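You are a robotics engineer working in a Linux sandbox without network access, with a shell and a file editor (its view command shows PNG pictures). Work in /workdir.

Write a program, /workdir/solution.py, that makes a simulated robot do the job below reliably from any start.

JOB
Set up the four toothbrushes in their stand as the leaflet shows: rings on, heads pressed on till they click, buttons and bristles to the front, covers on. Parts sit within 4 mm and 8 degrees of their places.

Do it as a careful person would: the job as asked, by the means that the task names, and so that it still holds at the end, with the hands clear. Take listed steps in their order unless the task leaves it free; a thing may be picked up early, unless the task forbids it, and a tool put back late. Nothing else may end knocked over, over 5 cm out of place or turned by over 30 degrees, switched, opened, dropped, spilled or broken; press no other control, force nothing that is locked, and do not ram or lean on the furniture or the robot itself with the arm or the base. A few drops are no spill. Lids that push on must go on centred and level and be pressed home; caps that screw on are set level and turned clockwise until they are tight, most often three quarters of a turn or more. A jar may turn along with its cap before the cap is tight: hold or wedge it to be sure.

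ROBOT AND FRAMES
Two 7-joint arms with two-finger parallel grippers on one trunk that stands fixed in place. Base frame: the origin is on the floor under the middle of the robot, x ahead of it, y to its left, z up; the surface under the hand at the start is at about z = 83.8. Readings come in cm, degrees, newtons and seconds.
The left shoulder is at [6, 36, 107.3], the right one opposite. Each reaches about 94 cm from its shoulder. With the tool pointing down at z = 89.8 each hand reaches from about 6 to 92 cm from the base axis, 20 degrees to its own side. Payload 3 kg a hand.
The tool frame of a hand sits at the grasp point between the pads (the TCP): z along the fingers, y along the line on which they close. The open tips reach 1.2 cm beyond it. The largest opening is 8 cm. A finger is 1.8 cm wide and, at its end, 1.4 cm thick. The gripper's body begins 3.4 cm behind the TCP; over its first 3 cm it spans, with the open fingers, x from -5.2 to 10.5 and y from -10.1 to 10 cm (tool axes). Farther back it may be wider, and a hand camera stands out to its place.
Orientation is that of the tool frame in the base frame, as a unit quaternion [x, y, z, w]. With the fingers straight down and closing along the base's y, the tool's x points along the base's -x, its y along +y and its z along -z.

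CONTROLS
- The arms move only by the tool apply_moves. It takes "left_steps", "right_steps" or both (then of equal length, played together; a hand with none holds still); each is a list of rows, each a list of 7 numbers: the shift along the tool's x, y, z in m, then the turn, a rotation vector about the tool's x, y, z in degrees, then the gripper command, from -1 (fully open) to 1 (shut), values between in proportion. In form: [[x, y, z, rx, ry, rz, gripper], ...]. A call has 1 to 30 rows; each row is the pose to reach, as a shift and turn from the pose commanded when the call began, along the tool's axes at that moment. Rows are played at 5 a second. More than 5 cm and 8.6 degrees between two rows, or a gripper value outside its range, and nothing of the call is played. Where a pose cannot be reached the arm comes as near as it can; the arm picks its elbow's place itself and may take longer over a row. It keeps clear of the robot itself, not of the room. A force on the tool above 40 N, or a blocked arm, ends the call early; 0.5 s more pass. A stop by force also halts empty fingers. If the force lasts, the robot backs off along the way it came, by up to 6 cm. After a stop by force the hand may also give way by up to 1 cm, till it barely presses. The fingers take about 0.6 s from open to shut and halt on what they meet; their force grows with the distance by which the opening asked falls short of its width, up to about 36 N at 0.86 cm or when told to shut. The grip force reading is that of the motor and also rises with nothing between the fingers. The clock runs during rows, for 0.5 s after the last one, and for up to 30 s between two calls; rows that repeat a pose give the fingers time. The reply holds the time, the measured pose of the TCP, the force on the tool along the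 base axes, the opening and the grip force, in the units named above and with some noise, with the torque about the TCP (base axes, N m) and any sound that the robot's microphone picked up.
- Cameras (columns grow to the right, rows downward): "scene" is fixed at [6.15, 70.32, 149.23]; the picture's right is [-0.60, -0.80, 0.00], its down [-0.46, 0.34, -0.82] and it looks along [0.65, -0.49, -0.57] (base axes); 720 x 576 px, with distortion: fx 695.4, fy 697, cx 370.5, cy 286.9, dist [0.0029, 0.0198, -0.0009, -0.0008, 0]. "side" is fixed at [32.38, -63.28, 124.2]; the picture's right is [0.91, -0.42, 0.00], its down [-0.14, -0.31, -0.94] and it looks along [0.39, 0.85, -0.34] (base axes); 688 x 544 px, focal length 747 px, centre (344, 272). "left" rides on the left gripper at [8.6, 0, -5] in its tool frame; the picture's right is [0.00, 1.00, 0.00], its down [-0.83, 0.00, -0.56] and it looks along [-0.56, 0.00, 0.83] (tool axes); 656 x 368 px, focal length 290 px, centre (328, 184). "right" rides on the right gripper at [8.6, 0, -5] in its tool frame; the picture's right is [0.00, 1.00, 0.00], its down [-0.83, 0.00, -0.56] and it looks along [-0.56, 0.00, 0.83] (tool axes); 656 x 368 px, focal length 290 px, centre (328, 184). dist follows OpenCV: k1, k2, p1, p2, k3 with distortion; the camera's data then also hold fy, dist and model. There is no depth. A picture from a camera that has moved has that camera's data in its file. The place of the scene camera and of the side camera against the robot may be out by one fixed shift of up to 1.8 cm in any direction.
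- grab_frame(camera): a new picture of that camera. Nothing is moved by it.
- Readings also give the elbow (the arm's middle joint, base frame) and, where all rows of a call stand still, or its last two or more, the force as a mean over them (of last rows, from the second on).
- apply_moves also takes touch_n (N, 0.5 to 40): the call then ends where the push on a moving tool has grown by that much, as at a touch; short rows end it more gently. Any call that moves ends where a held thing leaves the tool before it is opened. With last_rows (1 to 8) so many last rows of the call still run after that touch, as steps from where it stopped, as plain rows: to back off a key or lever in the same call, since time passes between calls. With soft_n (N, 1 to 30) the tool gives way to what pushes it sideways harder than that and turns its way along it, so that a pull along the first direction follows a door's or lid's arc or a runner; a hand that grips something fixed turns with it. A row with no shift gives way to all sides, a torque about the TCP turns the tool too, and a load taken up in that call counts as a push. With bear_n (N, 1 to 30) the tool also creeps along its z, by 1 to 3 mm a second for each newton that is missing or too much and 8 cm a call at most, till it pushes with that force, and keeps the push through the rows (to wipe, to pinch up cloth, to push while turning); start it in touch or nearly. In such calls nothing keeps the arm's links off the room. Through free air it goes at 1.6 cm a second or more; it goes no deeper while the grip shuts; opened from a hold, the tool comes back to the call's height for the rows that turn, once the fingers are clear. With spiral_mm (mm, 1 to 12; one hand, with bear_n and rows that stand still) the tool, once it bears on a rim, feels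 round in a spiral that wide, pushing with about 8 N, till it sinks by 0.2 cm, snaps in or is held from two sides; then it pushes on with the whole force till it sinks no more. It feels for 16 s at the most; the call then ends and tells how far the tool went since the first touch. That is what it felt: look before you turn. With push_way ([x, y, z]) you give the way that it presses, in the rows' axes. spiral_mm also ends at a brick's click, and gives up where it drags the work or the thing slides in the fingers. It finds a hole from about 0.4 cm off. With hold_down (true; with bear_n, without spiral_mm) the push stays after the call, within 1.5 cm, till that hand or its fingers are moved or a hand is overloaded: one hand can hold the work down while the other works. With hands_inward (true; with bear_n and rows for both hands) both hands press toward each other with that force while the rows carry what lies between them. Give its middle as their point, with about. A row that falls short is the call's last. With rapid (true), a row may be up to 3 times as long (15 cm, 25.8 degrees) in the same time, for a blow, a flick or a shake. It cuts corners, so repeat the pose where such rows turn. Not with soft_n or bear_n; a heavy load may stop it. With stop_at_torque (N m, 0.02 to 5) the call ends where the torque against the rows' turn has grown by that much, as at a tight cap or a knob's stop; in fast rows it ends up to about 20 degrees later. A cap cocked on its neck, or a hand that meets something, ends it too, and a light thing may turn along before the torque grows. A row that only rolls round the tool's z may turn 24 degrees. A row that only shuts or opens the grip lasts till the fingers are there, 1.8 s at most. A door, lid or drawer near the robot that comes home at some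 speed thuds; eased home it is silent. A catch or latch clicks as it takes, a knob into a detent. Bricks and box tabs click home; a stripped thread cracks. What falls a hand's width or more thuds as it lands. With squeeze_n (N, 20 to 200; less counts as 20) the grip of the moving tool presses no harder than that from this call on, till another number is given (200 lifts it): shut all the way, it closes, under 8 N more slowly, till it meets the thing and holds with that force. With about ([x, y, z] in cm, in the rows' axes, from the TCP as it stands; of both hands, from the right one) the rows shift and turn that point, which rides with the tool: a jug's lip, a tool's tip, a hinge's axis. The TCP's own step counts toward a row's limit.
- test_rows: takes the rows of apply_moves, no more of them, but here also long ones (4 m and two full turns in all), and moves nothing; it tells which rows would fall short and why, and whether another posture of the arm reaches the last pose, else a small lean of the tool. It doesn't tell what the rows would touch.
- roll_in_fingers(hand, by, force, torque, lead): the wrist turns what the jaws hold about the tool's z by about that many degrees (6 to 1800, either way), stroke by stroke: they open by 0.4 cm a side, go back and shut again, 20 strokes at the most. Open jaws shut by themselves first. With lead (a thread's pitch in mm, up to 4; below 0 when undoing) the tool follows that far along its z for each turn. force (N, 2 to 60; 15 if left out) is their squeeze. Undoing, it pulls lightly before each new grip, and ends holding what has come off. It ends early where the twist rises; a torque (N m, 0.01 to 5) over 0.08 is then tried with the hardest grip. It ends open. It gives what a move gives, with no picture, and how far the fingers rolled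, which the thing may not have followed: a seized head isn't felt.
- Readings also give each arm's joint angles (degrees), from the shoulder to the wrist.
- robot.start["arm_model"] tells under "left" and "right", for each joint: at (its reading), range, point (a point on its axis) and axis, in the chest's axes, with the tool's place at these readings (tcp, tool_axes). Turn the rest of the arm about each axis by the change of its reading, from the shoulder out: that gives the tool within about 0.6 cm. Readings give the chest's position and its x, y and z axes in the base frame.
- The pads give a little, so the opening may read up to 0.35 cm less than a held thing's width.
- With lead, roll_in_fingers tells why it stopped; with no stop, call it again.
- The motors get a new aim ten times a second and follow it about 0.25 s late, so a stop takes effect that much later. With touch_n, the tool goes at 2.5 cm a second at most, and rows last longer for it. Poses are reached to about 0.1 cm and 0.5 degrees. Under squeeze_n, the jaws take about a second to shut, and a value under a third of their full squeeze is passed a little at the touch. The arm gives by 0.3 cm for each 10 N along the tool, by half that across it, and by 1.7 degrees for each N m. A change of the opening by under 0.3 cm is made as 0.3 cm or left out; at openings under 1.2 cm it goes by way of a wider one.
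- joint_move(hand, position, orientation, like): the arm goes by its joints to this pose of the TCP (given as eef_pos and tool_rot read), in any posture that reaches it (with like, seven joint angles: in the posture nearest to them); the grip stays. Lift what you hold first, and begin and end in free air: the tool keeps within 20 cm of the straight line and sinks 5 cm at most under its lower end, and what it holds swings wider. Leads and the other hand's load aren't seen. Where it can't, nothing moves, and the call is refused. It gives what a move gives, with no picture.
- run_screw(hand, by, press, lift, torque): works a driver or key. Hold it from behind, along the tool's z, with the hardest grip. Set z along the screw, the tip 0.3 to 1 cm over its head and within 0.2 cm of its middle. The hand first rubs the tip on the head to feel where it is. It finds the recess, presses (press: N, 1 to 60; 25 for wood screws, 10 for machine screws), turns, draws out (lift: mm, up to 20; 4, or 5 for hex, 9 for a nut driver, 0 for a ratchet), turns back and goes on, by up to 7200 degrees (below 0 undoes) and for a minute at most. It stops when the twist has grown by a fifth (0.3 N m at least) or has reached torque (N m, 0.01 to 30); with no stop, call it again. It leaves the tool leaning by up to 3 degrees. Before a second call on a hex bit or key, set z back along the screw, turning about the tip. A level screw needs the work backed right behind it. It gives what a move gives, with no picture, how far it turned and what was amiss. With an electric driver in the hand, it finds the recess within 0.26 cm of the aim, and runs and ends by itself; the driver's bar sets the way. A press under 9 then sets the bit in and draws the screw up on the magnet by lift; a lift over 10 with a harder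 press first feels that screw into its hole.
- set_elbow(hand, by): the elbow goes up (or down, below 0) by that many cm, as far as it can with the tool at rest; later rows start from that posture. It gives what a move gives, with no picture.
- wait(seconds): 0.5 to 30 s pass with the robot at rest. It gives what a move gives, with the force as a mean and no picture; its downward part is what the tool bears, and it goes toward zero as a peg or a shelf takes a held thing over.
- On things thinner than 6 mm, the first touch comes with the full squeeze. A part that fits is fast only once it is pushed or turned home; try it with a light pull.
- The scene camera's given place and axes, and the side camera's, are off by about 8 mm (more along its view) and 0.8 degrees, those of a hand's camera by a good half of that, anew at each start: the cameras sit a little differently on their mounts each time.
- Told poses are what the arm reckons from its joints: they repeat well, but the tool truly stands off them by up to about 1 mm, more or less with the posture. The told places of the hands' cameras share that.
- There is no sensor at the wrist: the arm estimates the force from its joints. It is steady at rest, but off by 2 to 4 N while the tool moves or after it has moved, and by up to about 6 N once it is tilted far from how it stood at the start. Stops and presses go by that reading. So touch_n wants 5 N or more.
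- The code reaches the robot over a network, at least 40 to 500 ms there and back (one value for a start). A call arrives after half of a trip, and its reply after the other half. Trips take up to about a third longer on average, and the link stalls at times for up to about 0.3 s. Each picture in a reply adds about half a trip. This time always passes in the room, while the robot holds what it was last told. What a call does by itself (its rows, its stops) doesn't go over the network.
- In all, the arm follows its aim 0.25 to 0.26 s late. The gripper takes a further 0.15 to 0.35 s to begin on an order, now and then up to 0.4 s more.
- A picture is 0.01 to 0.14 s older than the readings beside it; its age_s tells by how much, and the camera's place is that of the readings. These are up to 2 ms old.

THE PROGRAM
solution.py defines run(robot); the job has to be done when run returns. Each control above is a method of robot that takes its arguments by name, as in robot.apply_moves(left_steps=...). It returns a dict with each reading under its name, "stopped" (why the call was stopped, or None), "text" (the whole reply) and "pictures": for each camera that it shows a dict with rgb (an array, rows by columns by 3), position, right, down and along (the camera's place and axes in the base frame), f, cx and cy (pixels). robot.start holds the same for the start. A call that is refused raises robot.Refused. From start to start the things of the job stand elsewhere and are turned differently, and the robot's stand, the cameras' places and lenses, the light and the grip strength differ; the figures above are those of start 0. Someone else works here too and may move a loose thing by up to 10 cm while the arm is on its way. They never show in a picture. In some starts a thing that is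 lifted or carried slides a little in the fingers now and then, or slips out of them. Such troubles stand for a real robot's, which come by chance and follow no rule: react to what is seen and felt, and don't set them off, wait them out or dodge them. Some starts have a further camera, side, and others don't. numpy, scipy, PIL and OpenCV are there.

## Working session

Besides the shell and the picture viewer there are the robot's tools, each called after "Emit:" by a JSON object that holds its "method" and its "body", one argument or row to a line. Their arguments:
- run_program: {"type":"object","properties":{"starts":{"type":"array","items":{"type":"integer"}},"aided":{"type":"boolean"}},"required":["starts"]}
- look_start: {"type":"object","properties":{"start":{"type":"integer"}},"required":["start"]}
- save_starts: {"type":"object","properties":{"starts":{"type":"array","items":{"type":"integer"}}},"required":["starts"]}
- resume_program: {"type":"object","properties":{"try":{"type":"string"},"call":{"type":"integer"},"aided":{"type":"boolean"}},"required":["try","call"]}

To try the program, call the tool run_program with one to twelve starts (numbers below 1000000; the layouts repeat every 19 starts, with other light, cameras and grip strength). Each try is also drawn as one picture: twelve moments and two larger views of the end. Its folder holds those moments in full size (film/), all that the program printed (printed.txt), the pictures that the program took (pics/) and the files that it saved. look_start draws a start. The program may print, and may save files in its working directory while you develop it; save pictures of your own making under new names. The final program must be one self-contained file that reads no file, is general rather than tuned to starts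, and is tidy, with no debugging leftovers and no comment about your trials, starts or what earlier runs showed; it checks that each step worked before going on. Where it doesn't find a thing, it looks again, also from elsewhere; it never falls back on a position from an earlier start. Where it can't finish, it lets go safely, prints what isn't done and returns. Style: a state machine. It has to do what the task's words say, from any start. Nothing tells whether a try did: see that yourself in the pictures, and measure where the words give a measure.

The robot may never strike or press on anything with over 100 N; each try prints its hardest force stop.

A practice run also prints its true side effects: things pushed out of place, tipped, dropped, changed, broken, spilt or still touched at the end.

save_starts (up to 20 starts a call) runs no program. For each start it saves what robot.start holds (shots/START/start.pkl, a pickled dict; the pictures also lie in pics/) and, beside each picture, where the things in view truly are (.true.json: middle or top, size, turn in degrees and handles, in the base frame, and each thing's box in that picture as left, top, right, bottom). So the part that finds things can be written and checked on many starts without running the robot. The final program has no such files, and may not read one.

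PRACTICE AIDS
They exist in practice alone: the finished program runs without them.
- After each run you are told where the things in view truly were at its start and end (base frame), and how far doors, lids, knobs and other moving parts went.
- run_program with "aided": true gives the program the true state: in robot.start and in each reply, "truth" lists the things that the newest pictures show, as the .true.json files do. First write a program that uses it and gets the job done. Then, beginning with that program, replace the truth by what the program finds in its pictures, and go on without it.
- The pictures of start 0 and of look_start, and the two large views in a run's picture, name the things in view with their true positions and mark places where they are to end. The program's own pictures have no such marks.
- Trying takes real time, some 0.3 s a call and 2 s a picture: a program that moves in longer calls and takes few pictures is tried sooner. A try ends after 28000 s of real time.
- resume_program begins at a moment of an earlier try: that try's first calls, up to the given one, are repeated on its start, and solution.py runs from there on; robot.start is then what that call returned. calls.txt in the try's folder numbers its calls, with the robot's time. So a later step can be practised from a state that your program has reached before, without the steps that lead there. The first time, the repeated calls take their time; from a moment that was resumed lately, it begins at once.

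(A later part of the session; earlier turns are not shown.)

```bash
cd /workdir && cat src/40_room.py
```

```text
# --------------------------------------------------------------------------- the room

KINDS = ("handle", "ring", "head", "cover")
SLOTS = range(len(HOLE_PLACES))
ROW_DISTANCE = 9.0
# kind in a tray's back row: radius and height of what it stands on, and of the peg in front of it
POSTS = {"handle": ((1.8, 2.0), (0.75, 1.2)), "head": ((0.25, 2.2), (0.95, 0.5))}


class Thing:
    """The stand or a part. `slot` is the number of the hole at which a part has been fitted.

    A cover is `in_doubt` while it isn't known which of its faces is the open one, and a fitted
    handle till its button has been seen at the front.
    """

    def __init__(self, kind, colour, frame, slot=None):
        self.kind = kind
        self.colour = colour
        self.shape = shape_of(kind, colour)
        self.frame = frame
        self.slot = slot
        self.in_doubt = False

    def __str__(self):
        return f"{self.colour} {self.kind}" if self.kind in ("handle", "ring") else self.kind

    @property
    def body(self):
        return self.shape, self.frame

    @property
    def place(self):
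        return apply(self.frame, self.shape.core)


class Room:
    """What is known of the counter and the things on it. A part in a hand isn't among `parts`."""

    def __init__(self):
        self.ground = Ground()
        self.stand = None
        self.parts = []
        self.posts = []
        self.colours = {"handle": HANDLE_COLOURS, "ring": RING_COLOURS,
                        "head": ("bristle",) * 4, "cover": ("blue",) * 4}

    def things(self):
        return [self.stand, *self.parts] if self.stand else list(self.parts)

    def bodies(self, *without):
        return [thing.body for thing in self.things() if thing not in without]

    def neighbours(self, thing):
        """The bodies that may hide a part of a thing."""
        return [other.body for other in self.things()
                if other is not thing and norm((other.place - thing.place)[:2]) < 16]

    def fitted(self, kind, slot):
        return next((part for part in self.parts if part.kind == kind and part.slot == slot), None)

    def loose(self, kind):
        return [part for part in self.parts if part.kind == kind and part.slot is None]

    def base(self, kind, slot):
        """The thing on which a part sits when it is fitted."""
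        return self.stand if kind == "handle" else self.fitted("head" if kind == "cover" else "handle", slot)

    def seat(self, kind, slot):
        base = self.base(kind, slot).frame
        if kind == "handle":
            return base @ pose((0, HOLE_PLACES[slot], HOLE_FLOOR))
        if kind == "ring":
            return base @ pose((0, 0, SHOULDER))
        to_front = wrap(yaw_of(self.stand.frame) - yaw_of(base))
        return base @ upright((0, 0, COLLAR) if kind == "head" else COVER_SEAT, to_front / 2)

    def open_steps(self):
        """(kind, slot) of all that is still to be fitted, in the leaflet's order."""
        return [(kind, slot) for kind in KINDS for slot in SLOTS if not self.fitted(kind, slot)]

    def shift_thing(self, thing, seen):
        """Takes a thing, with what is fitted to it, over the place where it was seen."""
        frame = levelled(seen, thing.shape.corners[:, 2].max())
        frame[2, 3] = thing.frame[2, 3]
        change, thing.frame = frame @ inverse(thing.frame), frame
        for part in self.parts:
            if part.slot is not None and self.base(part.kind, part.slot) is thing:
                self.shift_thing(part, change @ part.frame)

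    def askew(self, part):
        return wrap(yaw_of(part.frame) - yaw_of(self.stand.frame))

    def askew_brush(self, slot):
        """How far a brush is turned from the front, taking its button and its bristles together."""
        return np.mean([self.askew(part) for kind in ("handle", "head") if (part := self.fitted(kind, slot))])

    def take_off(self, parts):
        """Forgets fitted parts, and what was fitted to them."""
        self.parts = [part for part in self.parts if part not in parts]
        orphans = [part for part in self.parts if part.slot is not None and not self.base(part.kind, part.slot)]
        if orphans:
            self.take_off(orphans)

    def note_posts(self):
        """The trays' sockets and pegs hardly show; they lie in rows with the parts."""
        for kind, (under, ahead) in POSTS.items():
            feet = [part.frame[:3, 3] for part in self.loose(kind)
                    if self.ground.level(part.place) > self.ground.height and not fallen(part.frame)]
            known = sum(norm(foot - frame[:3, 3]) < 0.8 for foot in feet for _, frame in self.posts)
            if len(feet) >= 3 and known < 2:
                row = np.median([bearing(b - a) % 180 for a, b in itertools.combinations(feet, 2)])
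                self.posts = [post for post in self.posts if post[0] not in (post_shape(*under), post_shape(*ahead))]
                self.posts += [(post_shape(*under), pose(foot)) for foot in feet]
                self.posts += [(post_shape(*ahead), pose(foot + ROW_DISTANCE * heading(row + 90))) for foot in feet]


class Obstacles:
    """All that a hand has to keep clear of, less the things `without` and the posts under them."""

    def __init__(self, room, *without):
        self.ground = room.ground
        posts = [(shape, frame) for shape, frame in room.posts
                 if all(norm((frame - thing.frame)[:3, 3]) > 0.8 for thing in without)]
        clouds = [apply(frame, shape.cloud) for shape, frame in room.bodies(*without) + posts]
        self.points = np.vstack(clouds + [np.zeros((0, 3))])
        self.top = self.points[:, 2].max(initial=room.ground.height)

    def from_arm(self, arm, tool, gap):
        """Least distance from an arm with its tool at a pose."""
        posture, hand, ground = Posture(arm.shoulder, tool), gripper_shape(round(gap, 1)), self.ground
        near, corners = self.points[norm(self.points - apply(tool, (0, 0, -5))) < 15], apply(tool, hand.corners)
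        return min(hand.distance(apply(inverse(tool), near)), posture.distance(self.points[::12]) - 1,
                   ground.from_walls(corners).min() - 1, ground.under(corners, 0.4) + 0.35,
                   ground.under(apply(tool, HAND_CORNERS), 2.5) - 0.4)

    def from_load(self, shape, frame):
        near = self.points[norm(self.points - apply(frame, shape.middle)) < 10]
        corners = apply(frame, shape.corners)
        return min(shape.distance(apply(inverse(frame), near)), self.ground.from_walls(corners).min(),
                   self.ground.under(corners, 1.0) + 0.2)

    def in_passing(self, arm, tool):
        """The room that an arm would have with its tool at this pose. Its load may pass closer to things."""
        least = self.from_arm(arm, tool, arm.span)
        return min(least, 2 * self.from_load(arm.load.shape, tool @ arm.in_hand)) if arm.load else least


# --------------------------------------------------------------------------- routes

CLEARANCE = 1.3


def stations(first, second):
    """Poses from one to the other, near enough together to check the way by them."""
    distance, angle = apart(first, second)
    return [between(first, second, share) for share in np.linspace(0, 1, int(distance / 1.2 + angle / 6) + 2)]


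def cheapest_way(costs, first, last):
    """The numbers of the cells along the cheapest way over a map of costs."""
    number = np.arange(costs.size).reshape(costs.shape)
    links = ((number[:-1], number[1:], 1.0), (number[:, :-1], number[:, 1:], 1.0),
             (number[:-1, :-1], number[1:, 1:], 1.41), (number[:-1, 1:], number[1:, :-1], 1.41))
    heres, theres, lengths = np.hstack([[a.ravel(), b.ravel(), np.full(a.size, length)] for a, b, length in links])
    heres, theres = heres.astype(int), theres.astype(int)
    graph = coo_matrix((lengths * (costs.flat[heres] + costs.flat[theres]), (heres, theres)), (costs.size,) * 2)
    onward = csgraph.dijkstra(graph, directed=False, indices=last, return_predecessors=True)[1]
    way = [first]
    while way[-1] != last:
        way.append(onward[way[-1]])
    return way


class Route:
    """Finds poses by which a hand gets to `goal`."""

    def __init__(self, room, arm, goal):
        self.room = room
        self.arm = arm
        self.start, self.goal = arm.tool, goal
        self.obstacles = Obstacles(room)
        self.excess = max(0.0, *(Posture(arm.shoulder, end).excess + 0.3 for end in (self.start, goal)))
        first, last = (min(CLEARANCE, self.obstacles.in_passing(arm, end)) for end in (self.start, goal))
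        self.ends = [(self.start[:3, 3], min(0.7 * first, first) - 0.1), (goal[:3, 3], max(0.7 * last, -0.4) - 0.1)]
        self.whole_turns = min((0, -1, 1), key=self.roll_needed)

    def on_way(self, share, whole_turns):
        """A pose between start and goal. With a whole turn added the wrist goes the long way round."""
        return spun(between(self.start, self.goal, share), 360 * whole_turns * share)

    def roll_needed(self, whole_turns):
        postures = [Posture(self.arm.shoulder, self.on_way(share, whole_turns)) for share in np.linspace(0, 1, 25)]
        return round(max(ROLL_PLAY, *(abs(posture.roll - MIDDLE_ROLL) for posture in postures)))

    def find(self):
        """The poses, or None if there is no way."""
        if Posture(self.arm.shoulder, self.goal).excess > 0.3:
            return None
        if apart(self.start, self.goal)[0] < 3 and self.passable([self.goal], 0.6):
            return [self.goal]
        low = [self.low_way()] if self.arm.load else []
        for ways, share in ((low, 0.55), (self.high_ways(), 0.85), (low, 0.3), (self.high_ways(), 0.3)):
            for path in ways:
                if self.passable(path, share):
                    return path
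        return None

    def shortfall(self, tool, share=1.0):
        """How much is lacking at a pose of a share of the clearance. Less is asked near ends that have less."""
        asked = min(CLEARANCE, *(slack + 0.2 * norm(tool[:3, 3] - end) for end, slack in self.ends))
        return min(asked, share * asked) - self.obstacles.in_passing(self.arm, tool)

    def passable(self, path, share):
        poses = [tool for first, second in zip([self.start, *path], path) for tool in stations(first, second)[1:]]
        return all(Posture(self.arm.shoulder, tool).excess < self.excess and self.shortfall(tool, share) < 0
                   for tool in np.random.default_rng(0).permutation(poses))

    def high_ways(self):
        """Up, across and down. An empty hand crosses over everything."""
        arm, backs = self.arm, (0, 4.5, -4.5, 9, 14)
        lowest = max(self.start[2, 3], self.goal[2, 3], 0 if arm.load else self.obstacles.top + 3.5)
        shares = np.linspace(0, 1, 4 if self.whole_turns else 2)
        tools = {share: self.on_way(share, self.whole_turns) for share in shares}
        ways = itertools.product((0, 0.8, 2, 5, 9, 13, 17), backs, backs)
        for rise, *backs in sorted(ways, key=lambda way: way[0] + 0.4 * norm(way[1:])):
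            yield [*(shifted(tool, (-np.interp(share, (0, 1), backs), 0, lowest + rise - tool[2, 3]))
                     for share, tool in tools.items()), self.goal]

    def lane(self):
        """Points, seen from above, along a way over free ground and away from the counter's edge."""
        grid, ground, points = level_grid(1.0), self.room.ground, self.obstacles.points
        cells, size = grid.reshape(-1, 2), self.arm.load.shape.corners.max(0)
        ends = np.array([self.start[:2, 3], self.goal[:2, 3]])
        reach = norm(cells - self.arm.shoulder[:2]) - norm(ends - self.arm.shoulder[:2]).max()
        costs = (1 + 3 * ramp(cells[:, 0] - ground.edge, size[2] + 5, 0)
                 + 20 * ramp(ground.from_walls(cells), 8, 4) + 20 * ramp(reach, 0, 3)
                 + 5 * ramp(KDTree(points[:, :2]).query(cells)[0], size[1] + 2.2, size[1] + 0.6)
                 + 8 * ramp(KDTree(points[points[:, 2] > ground.height + 5, :2]).query(cells)[0], 4.5, 2.0))
        way = cells[cheapest_way(costs.reshape(grid.shape[:2]), *norm(cells - ends[:, None]).argmin(1))]
        way = np.vstack([ends[0], way[1:-1], ends[1]])
        for _ in range(3):
            way[1:-1] = (way[:-2] + 2 * way[1:-1] + way[2:]) / 4
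        return way

    def low_way(self):
        """Along the lane and as low as there is room, so that a load that slips has not far to fall."""
        lane = self.lane()
        run = np.cumsum([0, *norm(np.diff(lane, axis=0))])
        length = max(run[-1], abs(apart(self.start, self.goal)[1] - 360 * abs(self.whole_turns)) / 5, 2.0)
        shares, poses = np.linspace(0, 1, math.ceil(length) + 1), []
        for share in shares:
            tool = self.on_way(share, self.whole_turns)
            if 0 < share < 1:
                tool[:2, 3] = [np.interp(share * run[-1], run, column) for column in lane.T]
                tool[2, 3] -= self.room.ground.under(apply(tool @ self.arm.in_hand, self.arm.load.shape.corners), 1.0)
                while (lacking := self.shortfall(tool)) > 0.02 and tool[2, 3] < self.obstacles.top + 18:
                    tool[2, 3] += max(lacking / 2, 0.1)
            poses.append(tool)
        lows = np.array([tool[2, 3] for tool in poses])
        heights = (lows - 2.0 * np.maximum(np.abs(shares[:, None] - shares) * length - 1.05, 0)).max(1)
        return [*(raised(tool, height - tool[2, 3]) for tool, height in zip(poses, heights)), self.goal]


# --------------------------------------------------------------------------- choosing a grasp

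@dataclasses.dataclass(frozen=True)
class Grip:
    """How a kind of part is held and fitted."""

    heights: tuple  # of the tool over the part's foot, at a pitch of 0, 15, and 30 or more
    width: float  # the opening on the part
    opening: float  # the opening before it is taken
    release: float  # the opening after it is let go
    lift: float  # how far it has to rise to come free of its tray
    entry: float  # how far above its seat it comes free
    beyond: float  # how far past its seat the hand aims when it lowers it
    slack: float  # how far short of its seat it may stop without being pressed
    hover: float  # how far above the grasp the hand looks at it
    sides: tuple = (180,)  # bearings of the hand in its frame; 180 has the camera before its front
    poor_sides: tuple = ()  # further bearings, only good enough to get it out of a cramped place
    spins: tuple = (0,)  # turns that leave it the same
    aside: float = 0.0  # how far before its seat it is looked at
    past: float = 0.0  # how far the tool reaches past its axis at a steep pitch
    waists: tuple = ()  # where on its axis it may be taken when it has fallen over; the first is the best
    girth: float = 0.0  # how thick it is there at the most
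    swings: tuple = (90,)  # how far it may be tipped to come to stand

    def grasp(self, side, pitch):
        """The tool's pose in the part's frame."""
        height = np.interp(abs(pitch), (0, 15, 30), self.heights)
< truncated lines 294-325 >
...:3, 2]
    return upright(apply(frame, (0, 0, GRIPS[kind].waists[0])), bearing(towards))


@dataclasses.dataclass
class Move:
    """Taking a part with one arm to the pose `target`: its seat at `slot`, or the counter if `relay`."""

    arm: Arm
    part: Thing
    grasp: np.ndarray
    target: np.ndarray
    way: tuple
    cost: float
    opening: float
    slot: int = 0
    relay: bool = False
    twists: int = 0
    oblique: float = 0.0  # how far the fingers turn a fallen part as they close

    @property
    def grip(self):
        return GRIPS[self.part.kind]

    @property
    def step(self):
        return self.part.kind, self.slot

    def at_part(self, above):
        return raised(footing(self.part.kind, self.part.frame) @ self.grasp, above)

    def in_hand(self, frame):
        """The part's pose in the hand, once the fingers have closed on it at the pose `frame`."""
        return inverse(spun(footing(self.part.kind, frame) @ self.grasp, -self.oblique)) @ frame

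    def at_target(self, above, turned=0.0):
        """The tool's pose with the held part this far above its target, and turned about its axis."""
        return spun(raised(self.target, above), turned) @ inverse(self.arm.in_hand)

    def over_target(self):
        return self.at_target(0.8 + self.grip.entry * (not self.relay))

    def before_target(self):
        """Where the held part doesn't hide its seat, and shows against something else."""
        tool = self.over_target()
        return shifted(tool, heading(bearing(tool[:3, 1]) + 90) * self.grip.aside * (not self.relay))


def strain(arm, tool, hover):
    """What it costs an arm to have its tool at a pose and above it; infinite if it can't."""
    low, high = Posture(arm.shoulder, tool), Posture(arm.shoulder, raised(tool, hover))
    if max(low.excess, high.excess, low.stretch + 0.6 - LONGEST_STRETCH, high.stretch + 0.2 - LONGEST_STRETCH,
           25 - low.bend, max(low.swivel, high.swivel) - 120) > 0:
        return np.inf
    return (3 * ramp(high.stretch, 64, LONGEST_STRETCH) ** 2 + 5 * ramp(high.lean, 3, -3)
            + abs(low.roll) / 200 + 2 * ramp(abs(low.roll - MIDDLE_ROLL), ROLL_PLAY - 20, ROLL_PLAY))


class Planner:
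    """Finds the easiest way to get a part from one pose to another. It shuns ways that have failed."""

    def __init__(self, room, arms, failed):
        self.room = room
        self.arms = arms
        self.failed = failed
        self.known = {}

    def options(self, grip, frame, arm, side, pitch):
        """(cost, spin, tool pose) of the ways in which an arm reaches a part at this pose with this grasp."""
        key = (grip, frame.tobytes(), arm.side, side, pitch)
            tools = [(spin, frame @ grip.grasp(side + spin, pitch)) for spin in grip.spins]
            self.known[key] = self.ranked(arm, grip, tools)

    @staticmethod
    def ranked(arm, grip, tools):
        options = [(strain(arm, tool, grip.hover), spin, tool) for spin, tool in tools]
        return sorted((option for option in options if option[0] < np.inf), key=lambda option: option[0])

    @staticmethod
    def first_clear(options, obstacles, arm, grip, gap):
        """Cost and spin of the cheapest option with room for the hand; little room adds to the cost."""
        best = (np.inf, None)
        for cost, spin, tool in options:
            if cost < best[0]:
                room = min(obstacles.from_arm(arm, raised(tool, rise), gap) for rise in (0, 1.2, 2.5, grip.hover))
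                if room > 0.12:
                    best = min(best, (cost + 1.5 * ramp(room, 0.8, 0.0), spin))
        return best

    def direct(self, part, start, end, cramped=False):
        """The easiest move from the pose `start` to the pose `end` with one grasp, or None.

        In a `cramped` place the fingers open less and the hand may lean further.
        """
        grip, obstacles, ways = GRIPS[part.kind], Obstacles(self.room, part), []
        opening = grip.release if cramped else grip.opening
        sides, pitches = (*grip.sides, *grip.poor_sides * cramped), PITCHES + STEEP_PITCHES * cramped
        for arm, side, pitch in itertools.product(self.arms, sides, pitches):
            taking = self.options(grip, start, arm, side, pitch)
            putting = self.options(grip, end, arm, side, pitch) if taking else []
            if putting:
                way = (str(part), arm.side, side, pitch)
                cost = abs(pitch) / 20 + (pitch < 0) / 2 + 2 * (pitch > 30) + 3 * ramp(abs(wrap(side - 180)), 0, 60)
                cost += 3 * self.failed.count(way)
                ways.append((cost + taking[0][0] + putting[0][0], cost, arm, way, taking, putting))
        best = None
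        for least, cost, arm, way, taking, putting in sorted(ways, key=lambda each: each[0]):
            if best and least >= best.cost:
                break
            key = (part, start.tobytes(), way, opening)
                self.known[key] = self.first_clear(taking, obstacles, arm, grip, opening)
            take_cost, take_spin = self.known[key]
            if take_cost == np.inf:
                continue
            put_cost, put_spin = self.first_clear(putting, obstacles, arm, grip, grip.release)
            cost += take_cost + put_cost
            if cost < (best.cost if best else np.inf):
                grasp = grip.grasp(way[2] + take_spin, way[3])
                best = Move(arm, part, grasp, spun(end, put_spin - take_spin), way, cost, opening)
        return best

    def turning(self, handle):
        """A move that takes hold of a fitted handle where it is, or None."""
        seat = self.room.seat("handle", handle.slot)
        move = self.direct(handle, seat, seat, cramped=True)
        return move and dataclasses.replace(move, slot=handle.slot)

    def free_spots(self, part, near, count=16):
        """(cost, point) of places with room round them: near a point, but not near the counter's edge."""
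        ground, obstacles, spots = self.room.ground, Obstacles(self.room, part), []
        cells = level_grid(1.0).reshape(-1, 2)
        points = np.column_stack([cells, ground.level(cells)])
        flat = ground.level(cells[:, None] + circle(2.2, count=8)[:, :2]) == points[:, 2:]
        usable = flat.all(1) & ((ground.bare[cell_of(cells)] > 2) | (points[:, 2] > ground.height))
        room, height = KDTree(obstacles.points[:, :2]).query(cells)[0], part.shape.corners[:, 2].max()
        usable &= (room > 3.2) & (ground.from_walls(points) > 5)
        risks = 4 * ramp(cells[:, 0] - ground.edge, height + 3, 2) + 1.5 * ramp(room, 8, 3.2)
        for index in sorted(np.flatnonzero(usable), key=lambda index: risks[index] + norm(points[index] - near) / 5):
            if len(spots) < count and all(norm(points[index] - spot) > 3.5 for _, spot in spots):
                spots.append((risks[index], points[index]))
        return spots

    def middle(self, point):
        """The place on the counter half way from a point to where both arms reach well."""
        ahead = np.mean([arm.shoulder for arm in self.arms], axis=0) + [60, 0, 0]
        return np.append((point + ahead)[:2] / 2, self.room.ground.height)

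    def by_relay(self, part, seat, cramped=False):
        """A move that stands the part where a second one can take it to its seat, or None."""
        best, yaws = None, (180,) if part.kind == "ring" else range(90, 271, 30)
        for risk, point in self.free_spots(part, self.middle(seat[:3, 3])):
            for yaw in yaws:
                spot = upright(point, yaw)
                first = self.direct(part, part.frame, spot, cramped)
                second = first and self.direct(part, spot, seat)
                if second and (best is None or first.cost + second.cost + risk < best.cost):
                    best = dataclasses.replace(first, cost=first.cost + second.cost + risk, relay=True)
            if best and best.cost < 9:
                break
        return best

    def fallen_grasps(self, part, frame, waist, sides, pitches):
        """Moves, so far without a target, that take a part which lies at this pose; the cheapest first."""
        grip, obstacles, base = GRIPS[part.kind], Obstacles(self.room, part), footing(part.kind, frame)
        point, moves = apply(frame, (0, 0, waist)), []
        short = min(self.room.ground.level(point, 2.5), point[2] - 0.5) + FINGER_TIP + 0.42 - point[2]
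        for arm, side, pitch in itertools.product(self.arms, sides, pitches):
            oblique = wrap(side, 90 if part.kind == "cover" else 180)
            slant = math.radians(abs(oblique))
            opening = (grip.girth + 1.1) / math.cos(slant) + 1.8 * math.tan(slant)
            depth = max(0.95 * (part.kind == "cover"), short / math.cos(math.radians(pitch)))
            grasp = tool_pose(apply(inverse(base), point), side + 180 * (pitch < 0), pitch) @ pose((0, 0, -depth))
            points = apply(inverse(base @ grasp) @ frame, part.shape.cloud)
            fits = opening < 8 and min(piece.distance(points).min() for piece in HAND_BODY) > 0.2
            options = self.ranked(arm, grip, [(0, base @ grasp)] if fits else [])
            cost, way = self.first_clear(options, obstacles, arm, grip, opening)[0], (str(part), arm.side, side, pitch)
            if cost < np.inf:
                cost += abs(oblique) / 10 + 3 * self.failed.count(way)
                moves.append(Move(arm, part, grasp, None, way, cost, opening, relay=True, oblique=oblique))
        return sorted(moves, key=lambda move: move.cost)

    def stand_up(self, part, frame, slants=(0,)):
        """A move that tips a part up from this pose onto a free spot, or None. One that is upside down takes two."""
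        grip, obstacles, best = GRIPS[part.kind], Obstacles(self.room, part), None
        sides = [spin + slant for spin in (grip.spins if frame[2, 2] < -0.75 else (0,)) for slant in slants]
        moves = self.fallen_grasps(part, frame, grip.waists[0], sides, TIPPING_PITCHES)
        spots = self.free_spots(part, frame[:3, 3]) if moves else []
        for move, swing in itertools.product(moves, grip.swings):
            in_hand, pitch = move.in_hand(frame), move.way[3]
            tipped = tool_pose((0, 0, 0), 0, pitch - np.sign(pitch) * swing) @ in_hand
            tipped = levelled(tipped) if swing == 90 else tipped
            tipped[:3, 3] -= [*apply(tipped, part.shape.middle)[:2], apply(tipped, part.shape.corners)[:, 2].min()]
            for risk, point in spots:
                least = move.cost + risk + norm(point - frame[:3, 3]) / 10 + (90 - swing) / 10
                if best is None or least < best.cost:
                    tools = [(yaw, upright(point, yaw) @ tipped @ inverse(in_hand)) for yaw in range(0, 360, 20)]
                    more, yaw = self.first_clear(self.ranked(move.arm, grip, tools), obstacles, move.arm, grip,
                                                 grip.opening)
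                    if least + more < (best.cost if best else np.inf):
                        best = dataclasses.replace(move, target=upright(point, yaw) @ tipped, cost=least + more)
        return best

    def shift(self, part):
        """A move that takes a fallen part, as it lies, to where it can be tipped up even if it rolls. Or None."""
        grip, obstacles, ground = GRIPS[part.kind], Obstacles(self.room, part), self.room.ground
        grasps = (self.fallen_grasps(part, part.frame, waist, range(0, 360, 15), SHIFTING_PITCHES)
                  for waist in grip.waists)
        moves = next(filter(None, grasps), [])
        lying, best = inverse(footing(part.kind, part.frame)) @ part.frame, (0, None)
        for (_, point), yaw in itertools.product(self.free_spots(part, self.middle(part.place)), range(0, 360, 30)):
            target = upright(point, yaw) @ lying
            corners = apply(target, part.shape.corners)
            target[2, 3] -= ground.under(corners, 0)
            if (np.ptp(ground.level(corners, 1.0)) > 0 or corners[:, 0].min() < ground.edge + 3
                    or obstacles.from_load(part.shape, raised(target, 2)) < 1):
                continue
            for move in moves[:12]:
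                options = self.ranked(move.arm, grip, [(0, target @ inverse(move.in_hand(part.frame)))])
                if self.first_clear(options, obstacles, move.arm, grip, grip.opening)[0] < np.inf:
                    rolled = (shifted(target, by * grip.girth * heading(yaw + 90)) for by in (0, -0.5, 0.5))
                    chances = len(list(itertools.takewhile(lambda frame: self.stand_up(part, frame), rolled)))
                    best = max(best, (chances, dataclasses.replace(move, target=target)), key=lambda each: each[0])
                    break
            if best[0] == 3:
                break
        return best[1]

    def next_move(self, kind, slots):
        """Shares the loose parts out among the slots and gives the hardest of the moves, or None."""
        parts, moves = self.room.loose(kind), {}
        costs = np.full((len(parts), len(slots)), 1000.0)
        for (row, part), (column, slot) in itertools.product(enumerate(parts), enumerate(slots)):
            if part.colour == self.room.colours[kind][slot]:
                move = None if fallen(part.frame) else self.direct(part, part.frame, self.room.seat(kind, slot))
                costs[row, column] = move.cost if move else 2 * RELAY_COST
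                moves[row, column] = move
        pairs = [pair for pair in zip(*linear_sum_assignment(costs)) if pair in moves]
        for row, column in sorted(pairs, key=lambda pair: -costs[pair]):
            part, seat = parts[row], self.room.seat(kind, slots[column])
            if fallen(part.frame):
                move = self.stand_up(part, part.frame, SLANTS) or self.shift(part)
            else:
                move = moves[row, column] or self.by_relay(part, seat) or self.by_relay(part, seat, cramped=True)
            if move:
                return dataclasses.replace(move, slot=slots[column])
        return None

    def onward(self, move, to_seat):
        """How a move goes on with the part as it is held now: to its seat or to the counter. Or None."""
        arm, grip, obstacles = move.arm, move.grip, Obstacles(self.room)
        spots = self.free_spots(move.part, (arm.tool @ arm.in_hand)[:3, 3])
        ends = itertools.chain([(self.room.seat(*move.step), grip.spins, False)] * to_seat,
                               ((pose(point), range(0, 360, 15), True) for _, point in spots))
        for end, spins, relay in ends:
            options = self.ranked(arm, grip, [(spin, spun(end, spin) @ inverse(arm.in_hand)) for spin in spins])
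            spin = self.first_clear(options, obstacles, arm, grip, grip.release)[1]
            if spin is not None:
                return dataclasses.replace(move, target=spun(end, spin), relay=relay)
        return None
```

```bash
cd /workdir && sed -n 290,330p src/40_room.py && cat dev/t10.py && cat src/50_job.py | head -330
```

```text
    def grasp(self, side, pitch):
        """The tool's pose in the part's frame."""
        height = np.interp(abs(pitch), (0, 15, 30), self.heights)
        past = self.past * np.sign(pitch) * ramp(abs(pitch), 15, 30)
        return tool_pose(UP * height + heading(side) * past, side, pitch)


GRIPS = {
    "handle": Grip((11.75, 11.94, 12.04), width=2.45, opening=4.4, release=3.4, lift=2.9, hover=6.0,
                   entry=STAND_HEIGHT - HOLE_FLOOR, beyond=0.6, slack=0.4, sides=range(0, 360, 15), aside=1.2,
                   waists=(10.4, 9.0, 7.6, 6.2, 4.8, 3.4), girth=2.7),
    "ring": Grip((1.3, 1.49, 1.59), width=2.43, opening=3.8, release=3.3, lift=1.9, hover=4.5,
                 entry=SHAFT_TIP - SHOULDER, beyond=0.05, slack=0.45, spins=range(0, 360, 15)),
    # A head's neck has eight sides. The pads take two flats, clear of the cone and the bristles, or it would turn.
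    # Only from the front is there room to spare between the fingers and the bristles.
    "head": Grip((4.65, 4.72, 4.82), width=0.7, opening=3.4, release=3.0, lift=2.9, hover=5.5, past=0.4,
                 entry=SHAFT_TIP - COLLAR, beyond=0.0, slack=1.7, sides=(157.5, 202.5),
                 poor_sides=(22.5, 67.5, 112.5, 247.5, 292.5, 337.5), waists=(4.5, 1.4), girth=1.7),
    "cover": Grip((2.2, 2.39, 2.49), width=2.23, opening=3.8, release=3.1, lift=1.5, hover=4.5,
                  entry=2.25, beyond=0.05, slack=0.6, spins=(0, 90, 180, 270),
                  waists=(COVER_HEIGHT / 2,), girth=2.5, swings=(74, 62)),
}
PITCHES = (0, 10, 20, 25, 30, 35, -10)
STEEP_PITCHES = (39, 43, -20, -32, -45)
TIPPING_PITCHES = (26, 22, 18, 12, 5, -30, -36, -42, -47)
SHIFTING_PITCHES = (0, 12, 25, -12, -25, -38)
SLANTS = (0, 12, -12, 24, -24)
RELAY_COST = 8.0


def footing(kind, frame):
    """The upright frame in which the grasp of a part is given. A fallen part's has x towards its foot."""
    if not fallen(frame):
        return frame
    towards = frame[:3, 0] if frame[2, 2] < -0.75 else -frame[:3, 2]
    return upright(apply(frame, (0, 0, GRIPS[kind].waists[0])), bearing(towards))


@dataclasses.dataclass
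class Move:
"""heads only, no routes: t10.py run-globs"""
import sys; sys.path.insert(0,'/workdir/dev')
from t5 import *
seen=set()
for name,D in runs(sys.argv[1:]):
    n=int(name.split('start')[1])%19
    if n in seen: continue
    seen.add(n); R=mkroom(D); A=[FA('left'),FA('right')]; out=[]
    for kind in ('handle','ring'):
        for s in range(4):
            p=next(p for p in R.loose(kind) if p.colour==R.colours[kind][s]); p.frame=R.seat(kind,s); p.slot=s
    while R.open_steps()[0][0]=='head' and len(out)<12:
        m=Planner(R,A,[]).next_move('head',[sl for k,sl in R.open_steps() if k=='head'])
        if not m: out.append('NONE'); break
        m.part.frame=m.target; m.part.slot=None if m.relay else m.slot
        out.append(f"{'R' if m.relay else m.slot}{m.arm.side[0]} {wrap(m.way[2]-180):.0f}/{m.way[3]:.0f} c{m.cost:.0f}")
    print(n,' | '.join(out),flush=True)


# --------------------------------------------------------------------------- the job

SAFE_HEIGHT = 25.0
PARKING = (61.0, 52.0, 27.0)
# For each round of looking and each hand: x, y, azimuth and pitch of its viewpoints.
VIEWPOINTS = (
    {"left": ((63, 62, -20, 0), (64, 52, 10, 0), (66, 42, -45, 0), (67, 30, 0, -25), (66, 18, 45, 0), (66, 8, 0, 15)),
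     "right": ((63, -40, 20, 0), (64, -30, -10, 0), (66, -20, 45, 0), (66, -14, 0, -22), (66, -4, -45, 0),
               (66, 2, 0, 15))},
    {"left": ((68, 66, 0, 12), (70, 52, 30, 5), (60, 40, 0, -15), (72, 32, -30, 8), (72, 20, 25, 8),
              (62, 10, -20, -10)),
     "right": ((68, -44, 0, 12), (70, -32, -30, 5), (60, -22, 0, -15), (72, -14, 30, 8), (68, -2, -25, 10),
               (60, 2, 20, -10))},
)
MOST_SETBACKS = 30
MOST_TRIES = 6
MOST_TWISTS = 25
MOST_ASKEW = 4.0


class Job:
    """The state machine. Each state is a method that returns the next state, or None at the end.

    One part:    choose > approach > grasp > carry > align > insert (> press) > let_go > verify (> twist) > choose
    A handle:    if its button didn't show from there, choose > face (> verify > twist) > choose
    A relay:     choose > approach > grasp > carry > align > put_down > let_go > choose
    Looking:     choose > survey, examine or inspect > choose; the job ends only after an inspection
    A Setback:   any state > recover > choose, or with a part in the hand > regain > carry or leave_load
    """

    def __init__(self, robot):
        readings = dict(robot.start)
        self.robot = robot
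        self.arms = [Arm(robot, side, readings) for side in ("left", "right")]
        self.room = Room()
        self.move = None
        self.way_out = None
        self.surveyed = False
        self.inspected = True
        self.setbacks = 0
        self.tries = collections.Counter()
        self.failed_ways = []
        self.unclicked = []

    def run(self):
        state = self.choose
        while state and self.setbacks <= MOST_SETBACKS + MOST_TRIES:
            try:
                state = state()
            except (Setback, self.robot.Refused) as setback:
                print(f"Setback: {setback}.")
                self.setbacks += 1
                self.surveyed = self.inspected = False
                if self.move:
                    self.tries[self.move.step] += 1
                    self.failed_ways.append(self.move.way)
                state = self.recover
        self.finish()

    # ---- getting about

    def travel(self, arm, goal):
        path = Route(self.room, arm, goal).find()
        if path is None:
            raise Setback(f"there is no clear way for the {arm.side} hand")
        arm.follow(path)

    def park(self, arm):
        """Takes a hand out of the way; by its joints, from over everything, if there is no other way."""
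        goal = tool_pose([PARKING[0], PARKING[1] * arm.sign, self.room.ground.height + PARKING[2]], 0, -12)
        if arm.twisted() or Route(self.room, arm, goal).find() is None:
            (x, y, z), top = arm.tool[:3, 3], Obstacles(self.room).top
            self.lift_clear(arm, least=top + 2 - z)
            arm.follow([pose((min(x, PARKING[0] + 5), y, max(z, top + 7)), arm.tool[:3, :3])])
            arm.untwist(shifted(goal, (-5, (y - goal[1, 3]) / 2, 4)))
        if apart(arm.tool, goal)[0] > 2:
            self.travel(arm, goal)
        if arm.twisted():
            arm.untwist(goal)

    def make_way_for(self, arm):
        for other in self.arms:
            if other is not arm or arm.twisted():
                self.park(other)

    def withdraw(self):
        """Lifts the working hand from between things, if that is where it is."""
        way_out, self.way_out = self.way_out, None
        if way_out is not None:
            self.move.arm.follow([way_out])

    def lift_clear(self, arm, least):
        """Lifts a hand straight up, by `least` and then till it has room, as far as the arm reaches."""
        obstacles, goal = Obstacles(self.room), arm.tool
        for rise in np.arange(0.4, max(least, 0) + 6, 0.4):
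            done = rise > least and obstacles.in_passing(arm, goal) > CLEARANCE
            if done or Posture(arm.shoulder, raised(arm.tool, rise)).stretch > LONGEST_STRETCH:
                break
            goal = raised(arm.tool, rise)
        arm.follow([goal])

    def look_from(self, arm, tools):
        """Views from those of the poses that the hand can get to."""
        self.make_way_for(arm)
        arm.aim_opening(8)
        for tool in tools:
            path = Route(self.room, arm, tool).find()
            if path:
                arm.follow(path)
                yield arm.look()

    def front_views(self):
        """Views of the whole stand from before it, each from another side."""
        stand, choices = self.room.stand.frame, []
        for arm, aside, distance in itertools.product(self.arms, (0, -25, 25, -50, 50), (8, 12)):
            azimuth = yaw_of(stand) + 180 + aside
            tool = tool_pose(stand[:3, 3] + UP * (SAFE_HEIGHT + 1) - distance * heading(azimuth), azimuth, 22)
            choices.append((strain(arm, tool, 0) + abs(aside) / 25 - distance / 8, aside, arm, tool))
        used = set()
        for cost, aside, arm, tool in sorted(choices, key=lambda choice: choice[0]):
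            if cost < np.inf and aside not in used:
                used.add(aside)
                yield from self.look_from(arm, [tool])

    def close_view(self, point, azimuths, pitches, distances):
        """A list with one view of a point, from the best of these directions and distances; empty if none will do."""
        obstacles, choices = Obstacles(self.room), [(np.inf, None, None)]
        for arm, azimuth, pitch, distance in itertools.product(self.arms, azimuths, pitches, distances):
            tool = tool_pose(point, azimuth, pitch) @ pose((0, 0, -distance))
            if obstacles.from_arm(arm, tool, 8) > 1:
                poorness = distance / 2 - pitch / 10 + abs(azimuth - azimuths[0]) / 20
                choices.append((poorness + strain(arm, tool, 0) + apart(arm.tool, tool)[0] / 20, arm, tool))
        cost, arm, tool = min(choices, key=lambda choice: choice[0])
        return list(self.look_from(arm, [tool])) if cost < np.inf else []

    # ---- states: looking and planning

    def survey(self):
        """Finds the stand and all loose parts; the first time it also calibrates the cameras."""
        room, views, missing = self.room, [], []
        for viewpoints in VIEWPOINTS:
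            for arm in self.arms:
                views += self.look_from(arm, [tool_pose((x, y, room.ground.height + SAFE_HEIGHT), azimuth, pitch)
                                              for x, y, azimuth, pitch in viewpoints[arm.side]])
                if not arm.calibrated:
                    points = calibrate([view for view in views if view.camera is arm.camera])
                    if points is not None:
                        arm.calibrated = True
                        room.ground.add_points(points)
            missing = take_stock(room, views)
            if not missing and all(arm.calibrated for arm in self.arms):
                break
        if "stand" in missing:
            raise Setback("the stand doesn't show")
        if missing:
            print("Not found so far:", ", ".join(missing))
        if room.ground.backdrop is None:
            farthest = max(thing.place[0] for thing in room.things())
            room.ground.backdrop = find_backdrop(triangulate(views), room.ground.height, farthest)
        self.surveyed = True
        return self.choose if self.inspected else self.inspect

    def inspect(self):
        """Makes sure that all that has been fitted is still in its place."""
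        room = self.room
        unseen = [part for part in room.parts if part.slot is not None]
        for view in itertools.islice(self.front_views(), 3 if unseen else 0):
            found = sight_fitted(room, room.stand, view, loose=2)
            if found.support < LEAST_SUPPORT:
                raise Setback("the stand is no longer where it was")
            room.shift_thing(room.stand, found.frame)
            unseen = [part for part in unseen if not in_place(room, part, view)]
            if not unseen:
                break
        if unseen:
            unseen = [part for part in unseen if part.kind != "head" or not room.fitted("cover", part.slot)]
            room.take_off(unseen)
            raise Setback(f"not in place: {', '.join(map(str, unseen))}")
        self.inspected = True
        return self.choose

    def examine(self):
        """Finds out which way up the covers lie that have strayed."""
        for cover in self.room.loose("cover"):
            if cover.in_doubt:
                cover.in_doubt, views = False, []
                for corner in yaw_of(cover.frame) + np.arange(45, 360, 90):
                    views += self.close_view(cover.place, [corner], (10, -5, -20), (5, 9, 14, 20))
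                cover.frame = sight_cover(self.room, cover, views)
        return self.choose

    def face(self):
        """Looks from the front at a fitted handle whose turn is in doubt, and goes to turn it if need be."""
        room = self.room
        handle = next(part for part in room.parts if part.kind == "handle" and part.in_doubt)
        self.tries["button", handle.slot] += 1
        handle.in_doubt = self.tries["button", handle.slot] < MOST_TRIES - 1
        azimuths = yaw_of(room.stand.frame) + np.array([180, 160, 200, 140, 220])
        for view in self.close_view(apply(handle.frame, UP * SHOULDER), azimuths, (15, 30), (6, 9, 13, 18)):
            room.shift_thing(handle, sight_fitted(room, handle, view).frame)
            room.shift_thing(handle, seek_button(room, handle, view))
        if abs(room.askew(handle)) > MOST_ASKEW:
            self.move = move = Planner(room, self.arms, self.failed_ways).turning(handle)
            if move:
                self.make_way_for(move.arm)
                move.arm.in_hand = inverse(move.grasp)
                move.arm.aim_opening(move.opening)
                self.travel(move.arm, move.at_target(move.grip.hover))
                return self.verify
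        handle.in_doubt = False
        return self.choose

    def choose(self):
        begun, self.move = self.move and self.move.relay and self.move.step, None
        if self.setbacks > MOST_SETBACKS:
            return None
        if not self.surveyed:
            return self.survey
        if any(part.in_doubt for part in self.room.parts if part.kind == "handle"):
            return self.face
        hopeless = {slot for (_, slot), count in self.tries.items() if count >= MOST_TRIES}
        steps = [(kind, slot) for kind, slot in self.room.open_steps() if slot not in hopeless]
        if not steps:
            return None if self.inspected else self.inspect
        kind = steps[0][0]
        if any(part.in_doubt for part in self.room.loose(kind)):
            return self.examine
        slots = [begun[1]] if begun in steps else [slot for each, slot in steps if each == kind]
        self.move = Planner(self.room, self.arms, self.failed_ways).next_move(kind, slots)
        if self.move is None:
            self.tries.update({(kind, slot): MOST_TRIES / 2 for slot in slots})
            raise Setback(f"no {kind} that is still needed was found within reach")
        return self.approach

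    # ---- states: taking a part to its place

    def approach(self):
        """Brings the hand over the part and looks at it from close by."""
        move, arm, part = self.move, self.move.arm, self.move.part
        self.make_way_for(arm)
        arm.aim_opening(move.opening)
        for _ in range(3):
            self.travel(arm, move.at_part(move.grip.hover))
            frame = sight_loose(self.room, part, arm.look())
            if frame is None:
                raise Setback(f"the {part} is no longer where it was")
            part.frame = frame
            if np.all(np.less(apart(arm.tool, move.at_part(move.grip.hover)), (0.8, 10))):
                return self.grasp
        raise Setback(f"the {part} doesn't show clearly")

    def grasp(self):
        move, arm, part = self.move, self.move.arm, self.move.part
        goal = move.at_part(0)
        arm.follow([move.at_part(move.grip.hover)])
        self.way_out = arm.tool
        if not arm.lower_to(goal, 6, 0.3):
            raise Setback(f"the fingers met something on their way down to the {part}")
        in_hand = inverse(raised(goal, arm.tool[2, 3] - goal[2, 3])) @ goal @ move.in_hand(part.frame)
        arm.shut()
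        widest = move.opening - 0.5 if fallen(part.frame) else move.grip.width + 0.25
        if not move.grip.width - 0.25 < arm.gap < widest:
            raise Setback(f"the fingers didn't close on the {part} as they should")
        self.room.parts.remove(part)
        arm.load, arm.in_hand, self.way_out = part, in_hand, None
        arm.follow([raised(arm.tool, 1.0 if fallen(part.frame) else move.grip.lift)])
        return self.carry

    def carry(self):
        self.travel(self.move.arm, self.move.before_target())
        return self.align

    def align(self):
        """Looks at the held part and its seat together, and brings the one over the other."""
        move, arm, room = self.move, self.move.arm, self.room
        for _ in range(4):
            view = arm.look()
            held = sight_held(room, arm, view)
            if held.support > LEAST_SUPPORT:
                arm.in_hand = inverse(view.tool) @ held.frame
            elif not fallen(move.part.frame):
                raise Setback(f"the {move.part} doesn't show in the fingers")
            if not move.relay:
                view.load = arm.held_body()
                self.sight_seat(view)
            if np.all(np.less(apart(view.tool @ arm.in_hand, move.before_target() @ arm.in_hand), (0.5, 5))):
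                arm.follow([move.over_target()])
                self.way_out = move.at_target(move.grip.hover)
                return self.put_down if move.relay else self.insert
            arm.follow([move.before_target()])
        raise Setback(f"the {move.part} can't be brought over its place")

    def sight_seat(self, view):
        move, room = self.move, self.room
        base, seat = room.base(*move.step), room.seat(*move.step)
        found = sight_fitted(room, base, view)
        if found.support < 0.5:
            found = max(found, sight_fitted(room, base, view, loose=3), key=lambda each: each.support)
        if found.support < LEAST_SUPPORT:
            raise Setback(f"the {base} is no longer where it was")
        seen = levelled(found.frame @ inverse(base.frame) @ seat, move.grip.entry)
        room.shift_thing(base, found.frame)
        turned = wrap(yaw_of(room.seat(*move.step)) - yaw_of(move.target), 360 / len(move.grip.spins))
        move.target = upright(seen[:3, 3], yaw_of(move.target) + turned * (move.part.kind != "ring"))

    def put_down(self):
        if not self.move.arm.lower_to(self.move.at_target(-0.5), 5, 1.0):
            raise Setback(f"the {self.move.part} met something above the counter")
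        return self.let_go

    def insert(self):
        """Lowers the held part into or onto its seat."""
        move, arm, grip = self.move, self.move.arm, self.move.grip
        seen, line_of_sight = move.target, heading(bearing(arm.tool[:3, 1]) - 90)
        for beside in (0.0, -0.25, 0.25):  # along its line of sight the camera judges least well
            if beside and move.part.kind == "handle":
                arm.feel_round()
                move.target = shifted(move.target, (arm.tool - move.at_target(0))[:3, 3] * [1, 1, 0])
            elif beside:
                move.target, height = shifted(seen, beside * line_of_sight), (arm.tool - move.at_target(0))[2, 3]
                arm.follow([raised(arm.tool, 0.5), move.at_target(height + 0.5)])
            if arm.lower_to(move.at_target(-grip.beyond), 6, grip.beyond + grip.slack):
                if move.part.kind == "handle" and (move.at_target(0) - arm.tool)[2, 3] > 0.45:
                    raise Setback(f"the {move.part} didn't meet the floor of its hole")
                return self.press if move.part.kind == "head" else self.let_go
        raise Setback(f"the {move.part} didn't go down to its seat")

    def press(self):
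```

```bash
cd /workdir && sed -n 330,760p src/50_job.py
```

```text
    def press(self):
        """Presses a head on till it clicks."""
        move = self.move
        if not any("snap" in move.arm.press_towards(move.at_target(-1.8), force) for force in (30, 36, 39)):
            self.unclicked.append(move.part)
        return self.let_go

    def let_go(self):
        move, arm, part = self.move, self.move.arm, self.move.part
        was_fallen, part.frame = fallen(part.frame), move.target.copy()
        part.in_doubt = was_fallen and part.kind == "cover" or part.kind == "handle" and not move.relay
        if not move.relay:
            part.frame[2, 3], part.slot = self.room.seat(*move.step)[2, 3], move.slot
        self.room.parts.append(part)
        self.inspected = self.inspected and move.relay
        self.surveyed = self.surveyed and not was_fallen
        arm.open_to(move.grip.opening if was_fallen else move.grip.release)
        self.withdraw()
        return self.choose if move.relay else self.verify

    def verify(self):
        """Looks whether the part is in its place and faces the front."""
        move, part, room = self.move, self.move.part, self.room
        view = move.arm.look()
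        found = sight_fitted(room, part, view)
        if not borne_out(found, part):
            raise Setback(f"the {part} doesn't show in its place")
        room.shift_thing(part, found.frame)
        judged = part.kind == "handle" and button_shows(room.seat(*move.step), view, plainly=True)
        if judged:
            room.shift_thing(part, seek_button(room, part, view))
        askew = part.kind in ("handle", "head") and abs(room.askew(part)) > MOST_ASKEW
        if askew and abs(room.askew_brush(move.slot)) > 1.5 and move.twists < MOST_TWISTS:
            return self.twist
        part.in_doubt = part.in_doubt and not judged
        return self.choose

    def twist(self):
        """Turns a brush in its hole towards the front, as far as the hand can in one stroke."""
        move, arm, room = self.move, self.move.arm, self.room
        handle, obstacles = room.fitted("handle", move.slot), Obstacles(room, move.part)
        move.twists += 1
        move.target[:2, 3] = move.part.frame[:2, 3]
        for share, before in itertools.product((1.0, 0.6, 0.3), (0.5, 0.0, 1.0)):
            stroke = share * np.clip(-room.askew_brush(move.slot), -30, 30)
            lead = -before * stroke if move.part is handle else wrap(yaw_of(move.part.frame) - yaw_of(move.target))
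            first, last = move.at_target(0, lead), move.at_target(0, lead + stroke)
            tools = [raised(tool, rise) for tool in (first, last) for rise in (0, move.grip.hover)]
            if all(Posture(arm.shoulder, tool).possible and obstacles.from_arm(arm, tool, move.grip.release) > 0.1
                   for tool in tools):
                break
        else:
            self.failed_ways.append(move.way)
            return self.choose
        arm.follow([raised(first, move.grip.hover)])
        self.way_out = arm.tool
        if not arm.lower_to(first, 6, 0.3):
            raise Setback(f"the fingers met something on their way down to the {move.part}")
        arm.shut()
        arm.follow([last])
        room.shift_thing(handle, spun(handle.frame, stroke))
        self.way_out = move.at_target(move.grip.hover)
        arm.open_to(move.grip.release)
        self.withdraw()
        return self.verify

    # ---- states: getting over a setback

    def recover(self):
        """Gets the hand free. Everything is looked at again once it is empty."""
        if self.move:
            arm = self.move.arm
            if arm.load:
                return self.regain
            arm.open_to(max(arm.span, self.move.grip.release))
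            self.way_out = None
            self.lift_clear(arm, least=self.move.grip.hover / 2)
        return self.choose

    def regain(self):
        """Finds out how the part sits in the fingers now, and goes on with it or puts it down."""
        move, arm = self.move, self.move.arm
        found = sight_held(self.room, arm, arm.look(), slid=True)
        if found.support > LEAST_SUPPORT:
            arm.in_hand = inverse(arm.tool) @ found.frame
        elif self.tries[move.step] > 1:
            return self.leave_load
        self.way_out = None
        self.lift_clear(arm, least=0)
        to_seat = not move.relay and self.tries[move.step] % 3 != 0 and self.setbacks <= MOST_SETBACKS
        onward = Planner(self.room, self.arms, self.failed_ways).onward(move, to_seat)
        if onward is None or self.tries[move.step] > MOST_TRIES + 1:
            return self.leave_load
        self.move = onward
        return self.carry

    def leave_load(self):
        """Lowers the held part onto whatever is under it and lets go of it there."""
        arm = self.move.arm
        shape, frame = arm.held_body()
        height = apply(frame, shape.corners)[:, 2].min() - self.room.ground.height
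        arm.feel_towards(raised(arm.tool, -height - 0.3), 5)
        arm.open_to(self.move.grip.opening)
        return self.recover

    def finish(self):
        steps = [functools.partial(self.park, arm) for arm in self.arms]
        if self.move:
            steps[:0] = [self.leave_load, self.recover] if self.move.arm.load else [self.recover]
        for step in steps:
            try:
                step()
            except (Setback, self.robot.Refused) as setback:
                print(f"While clearing away: {setback}.")
        faults = [f"Not done: the {kind} of brush {slot + 1} from the left {fault}."
                  for kind in KINDS for slot in SLOTS if (fault := self.fault_of(self.room.fitted(kind, slot)))]
        print("\n".join(faults) or "All four brushes are set up.")

    def fault_of(self, part):
        if part is None:
            return "isn't fitted"
        if part in self.unclicked:
            return "didn't click"
        if part.kind in ("handle", "head") and abs(self.room.askew(part)) > 8:
            return "doesn't face the front"
        return None


def run(robot):
    Job(robot).run()
```

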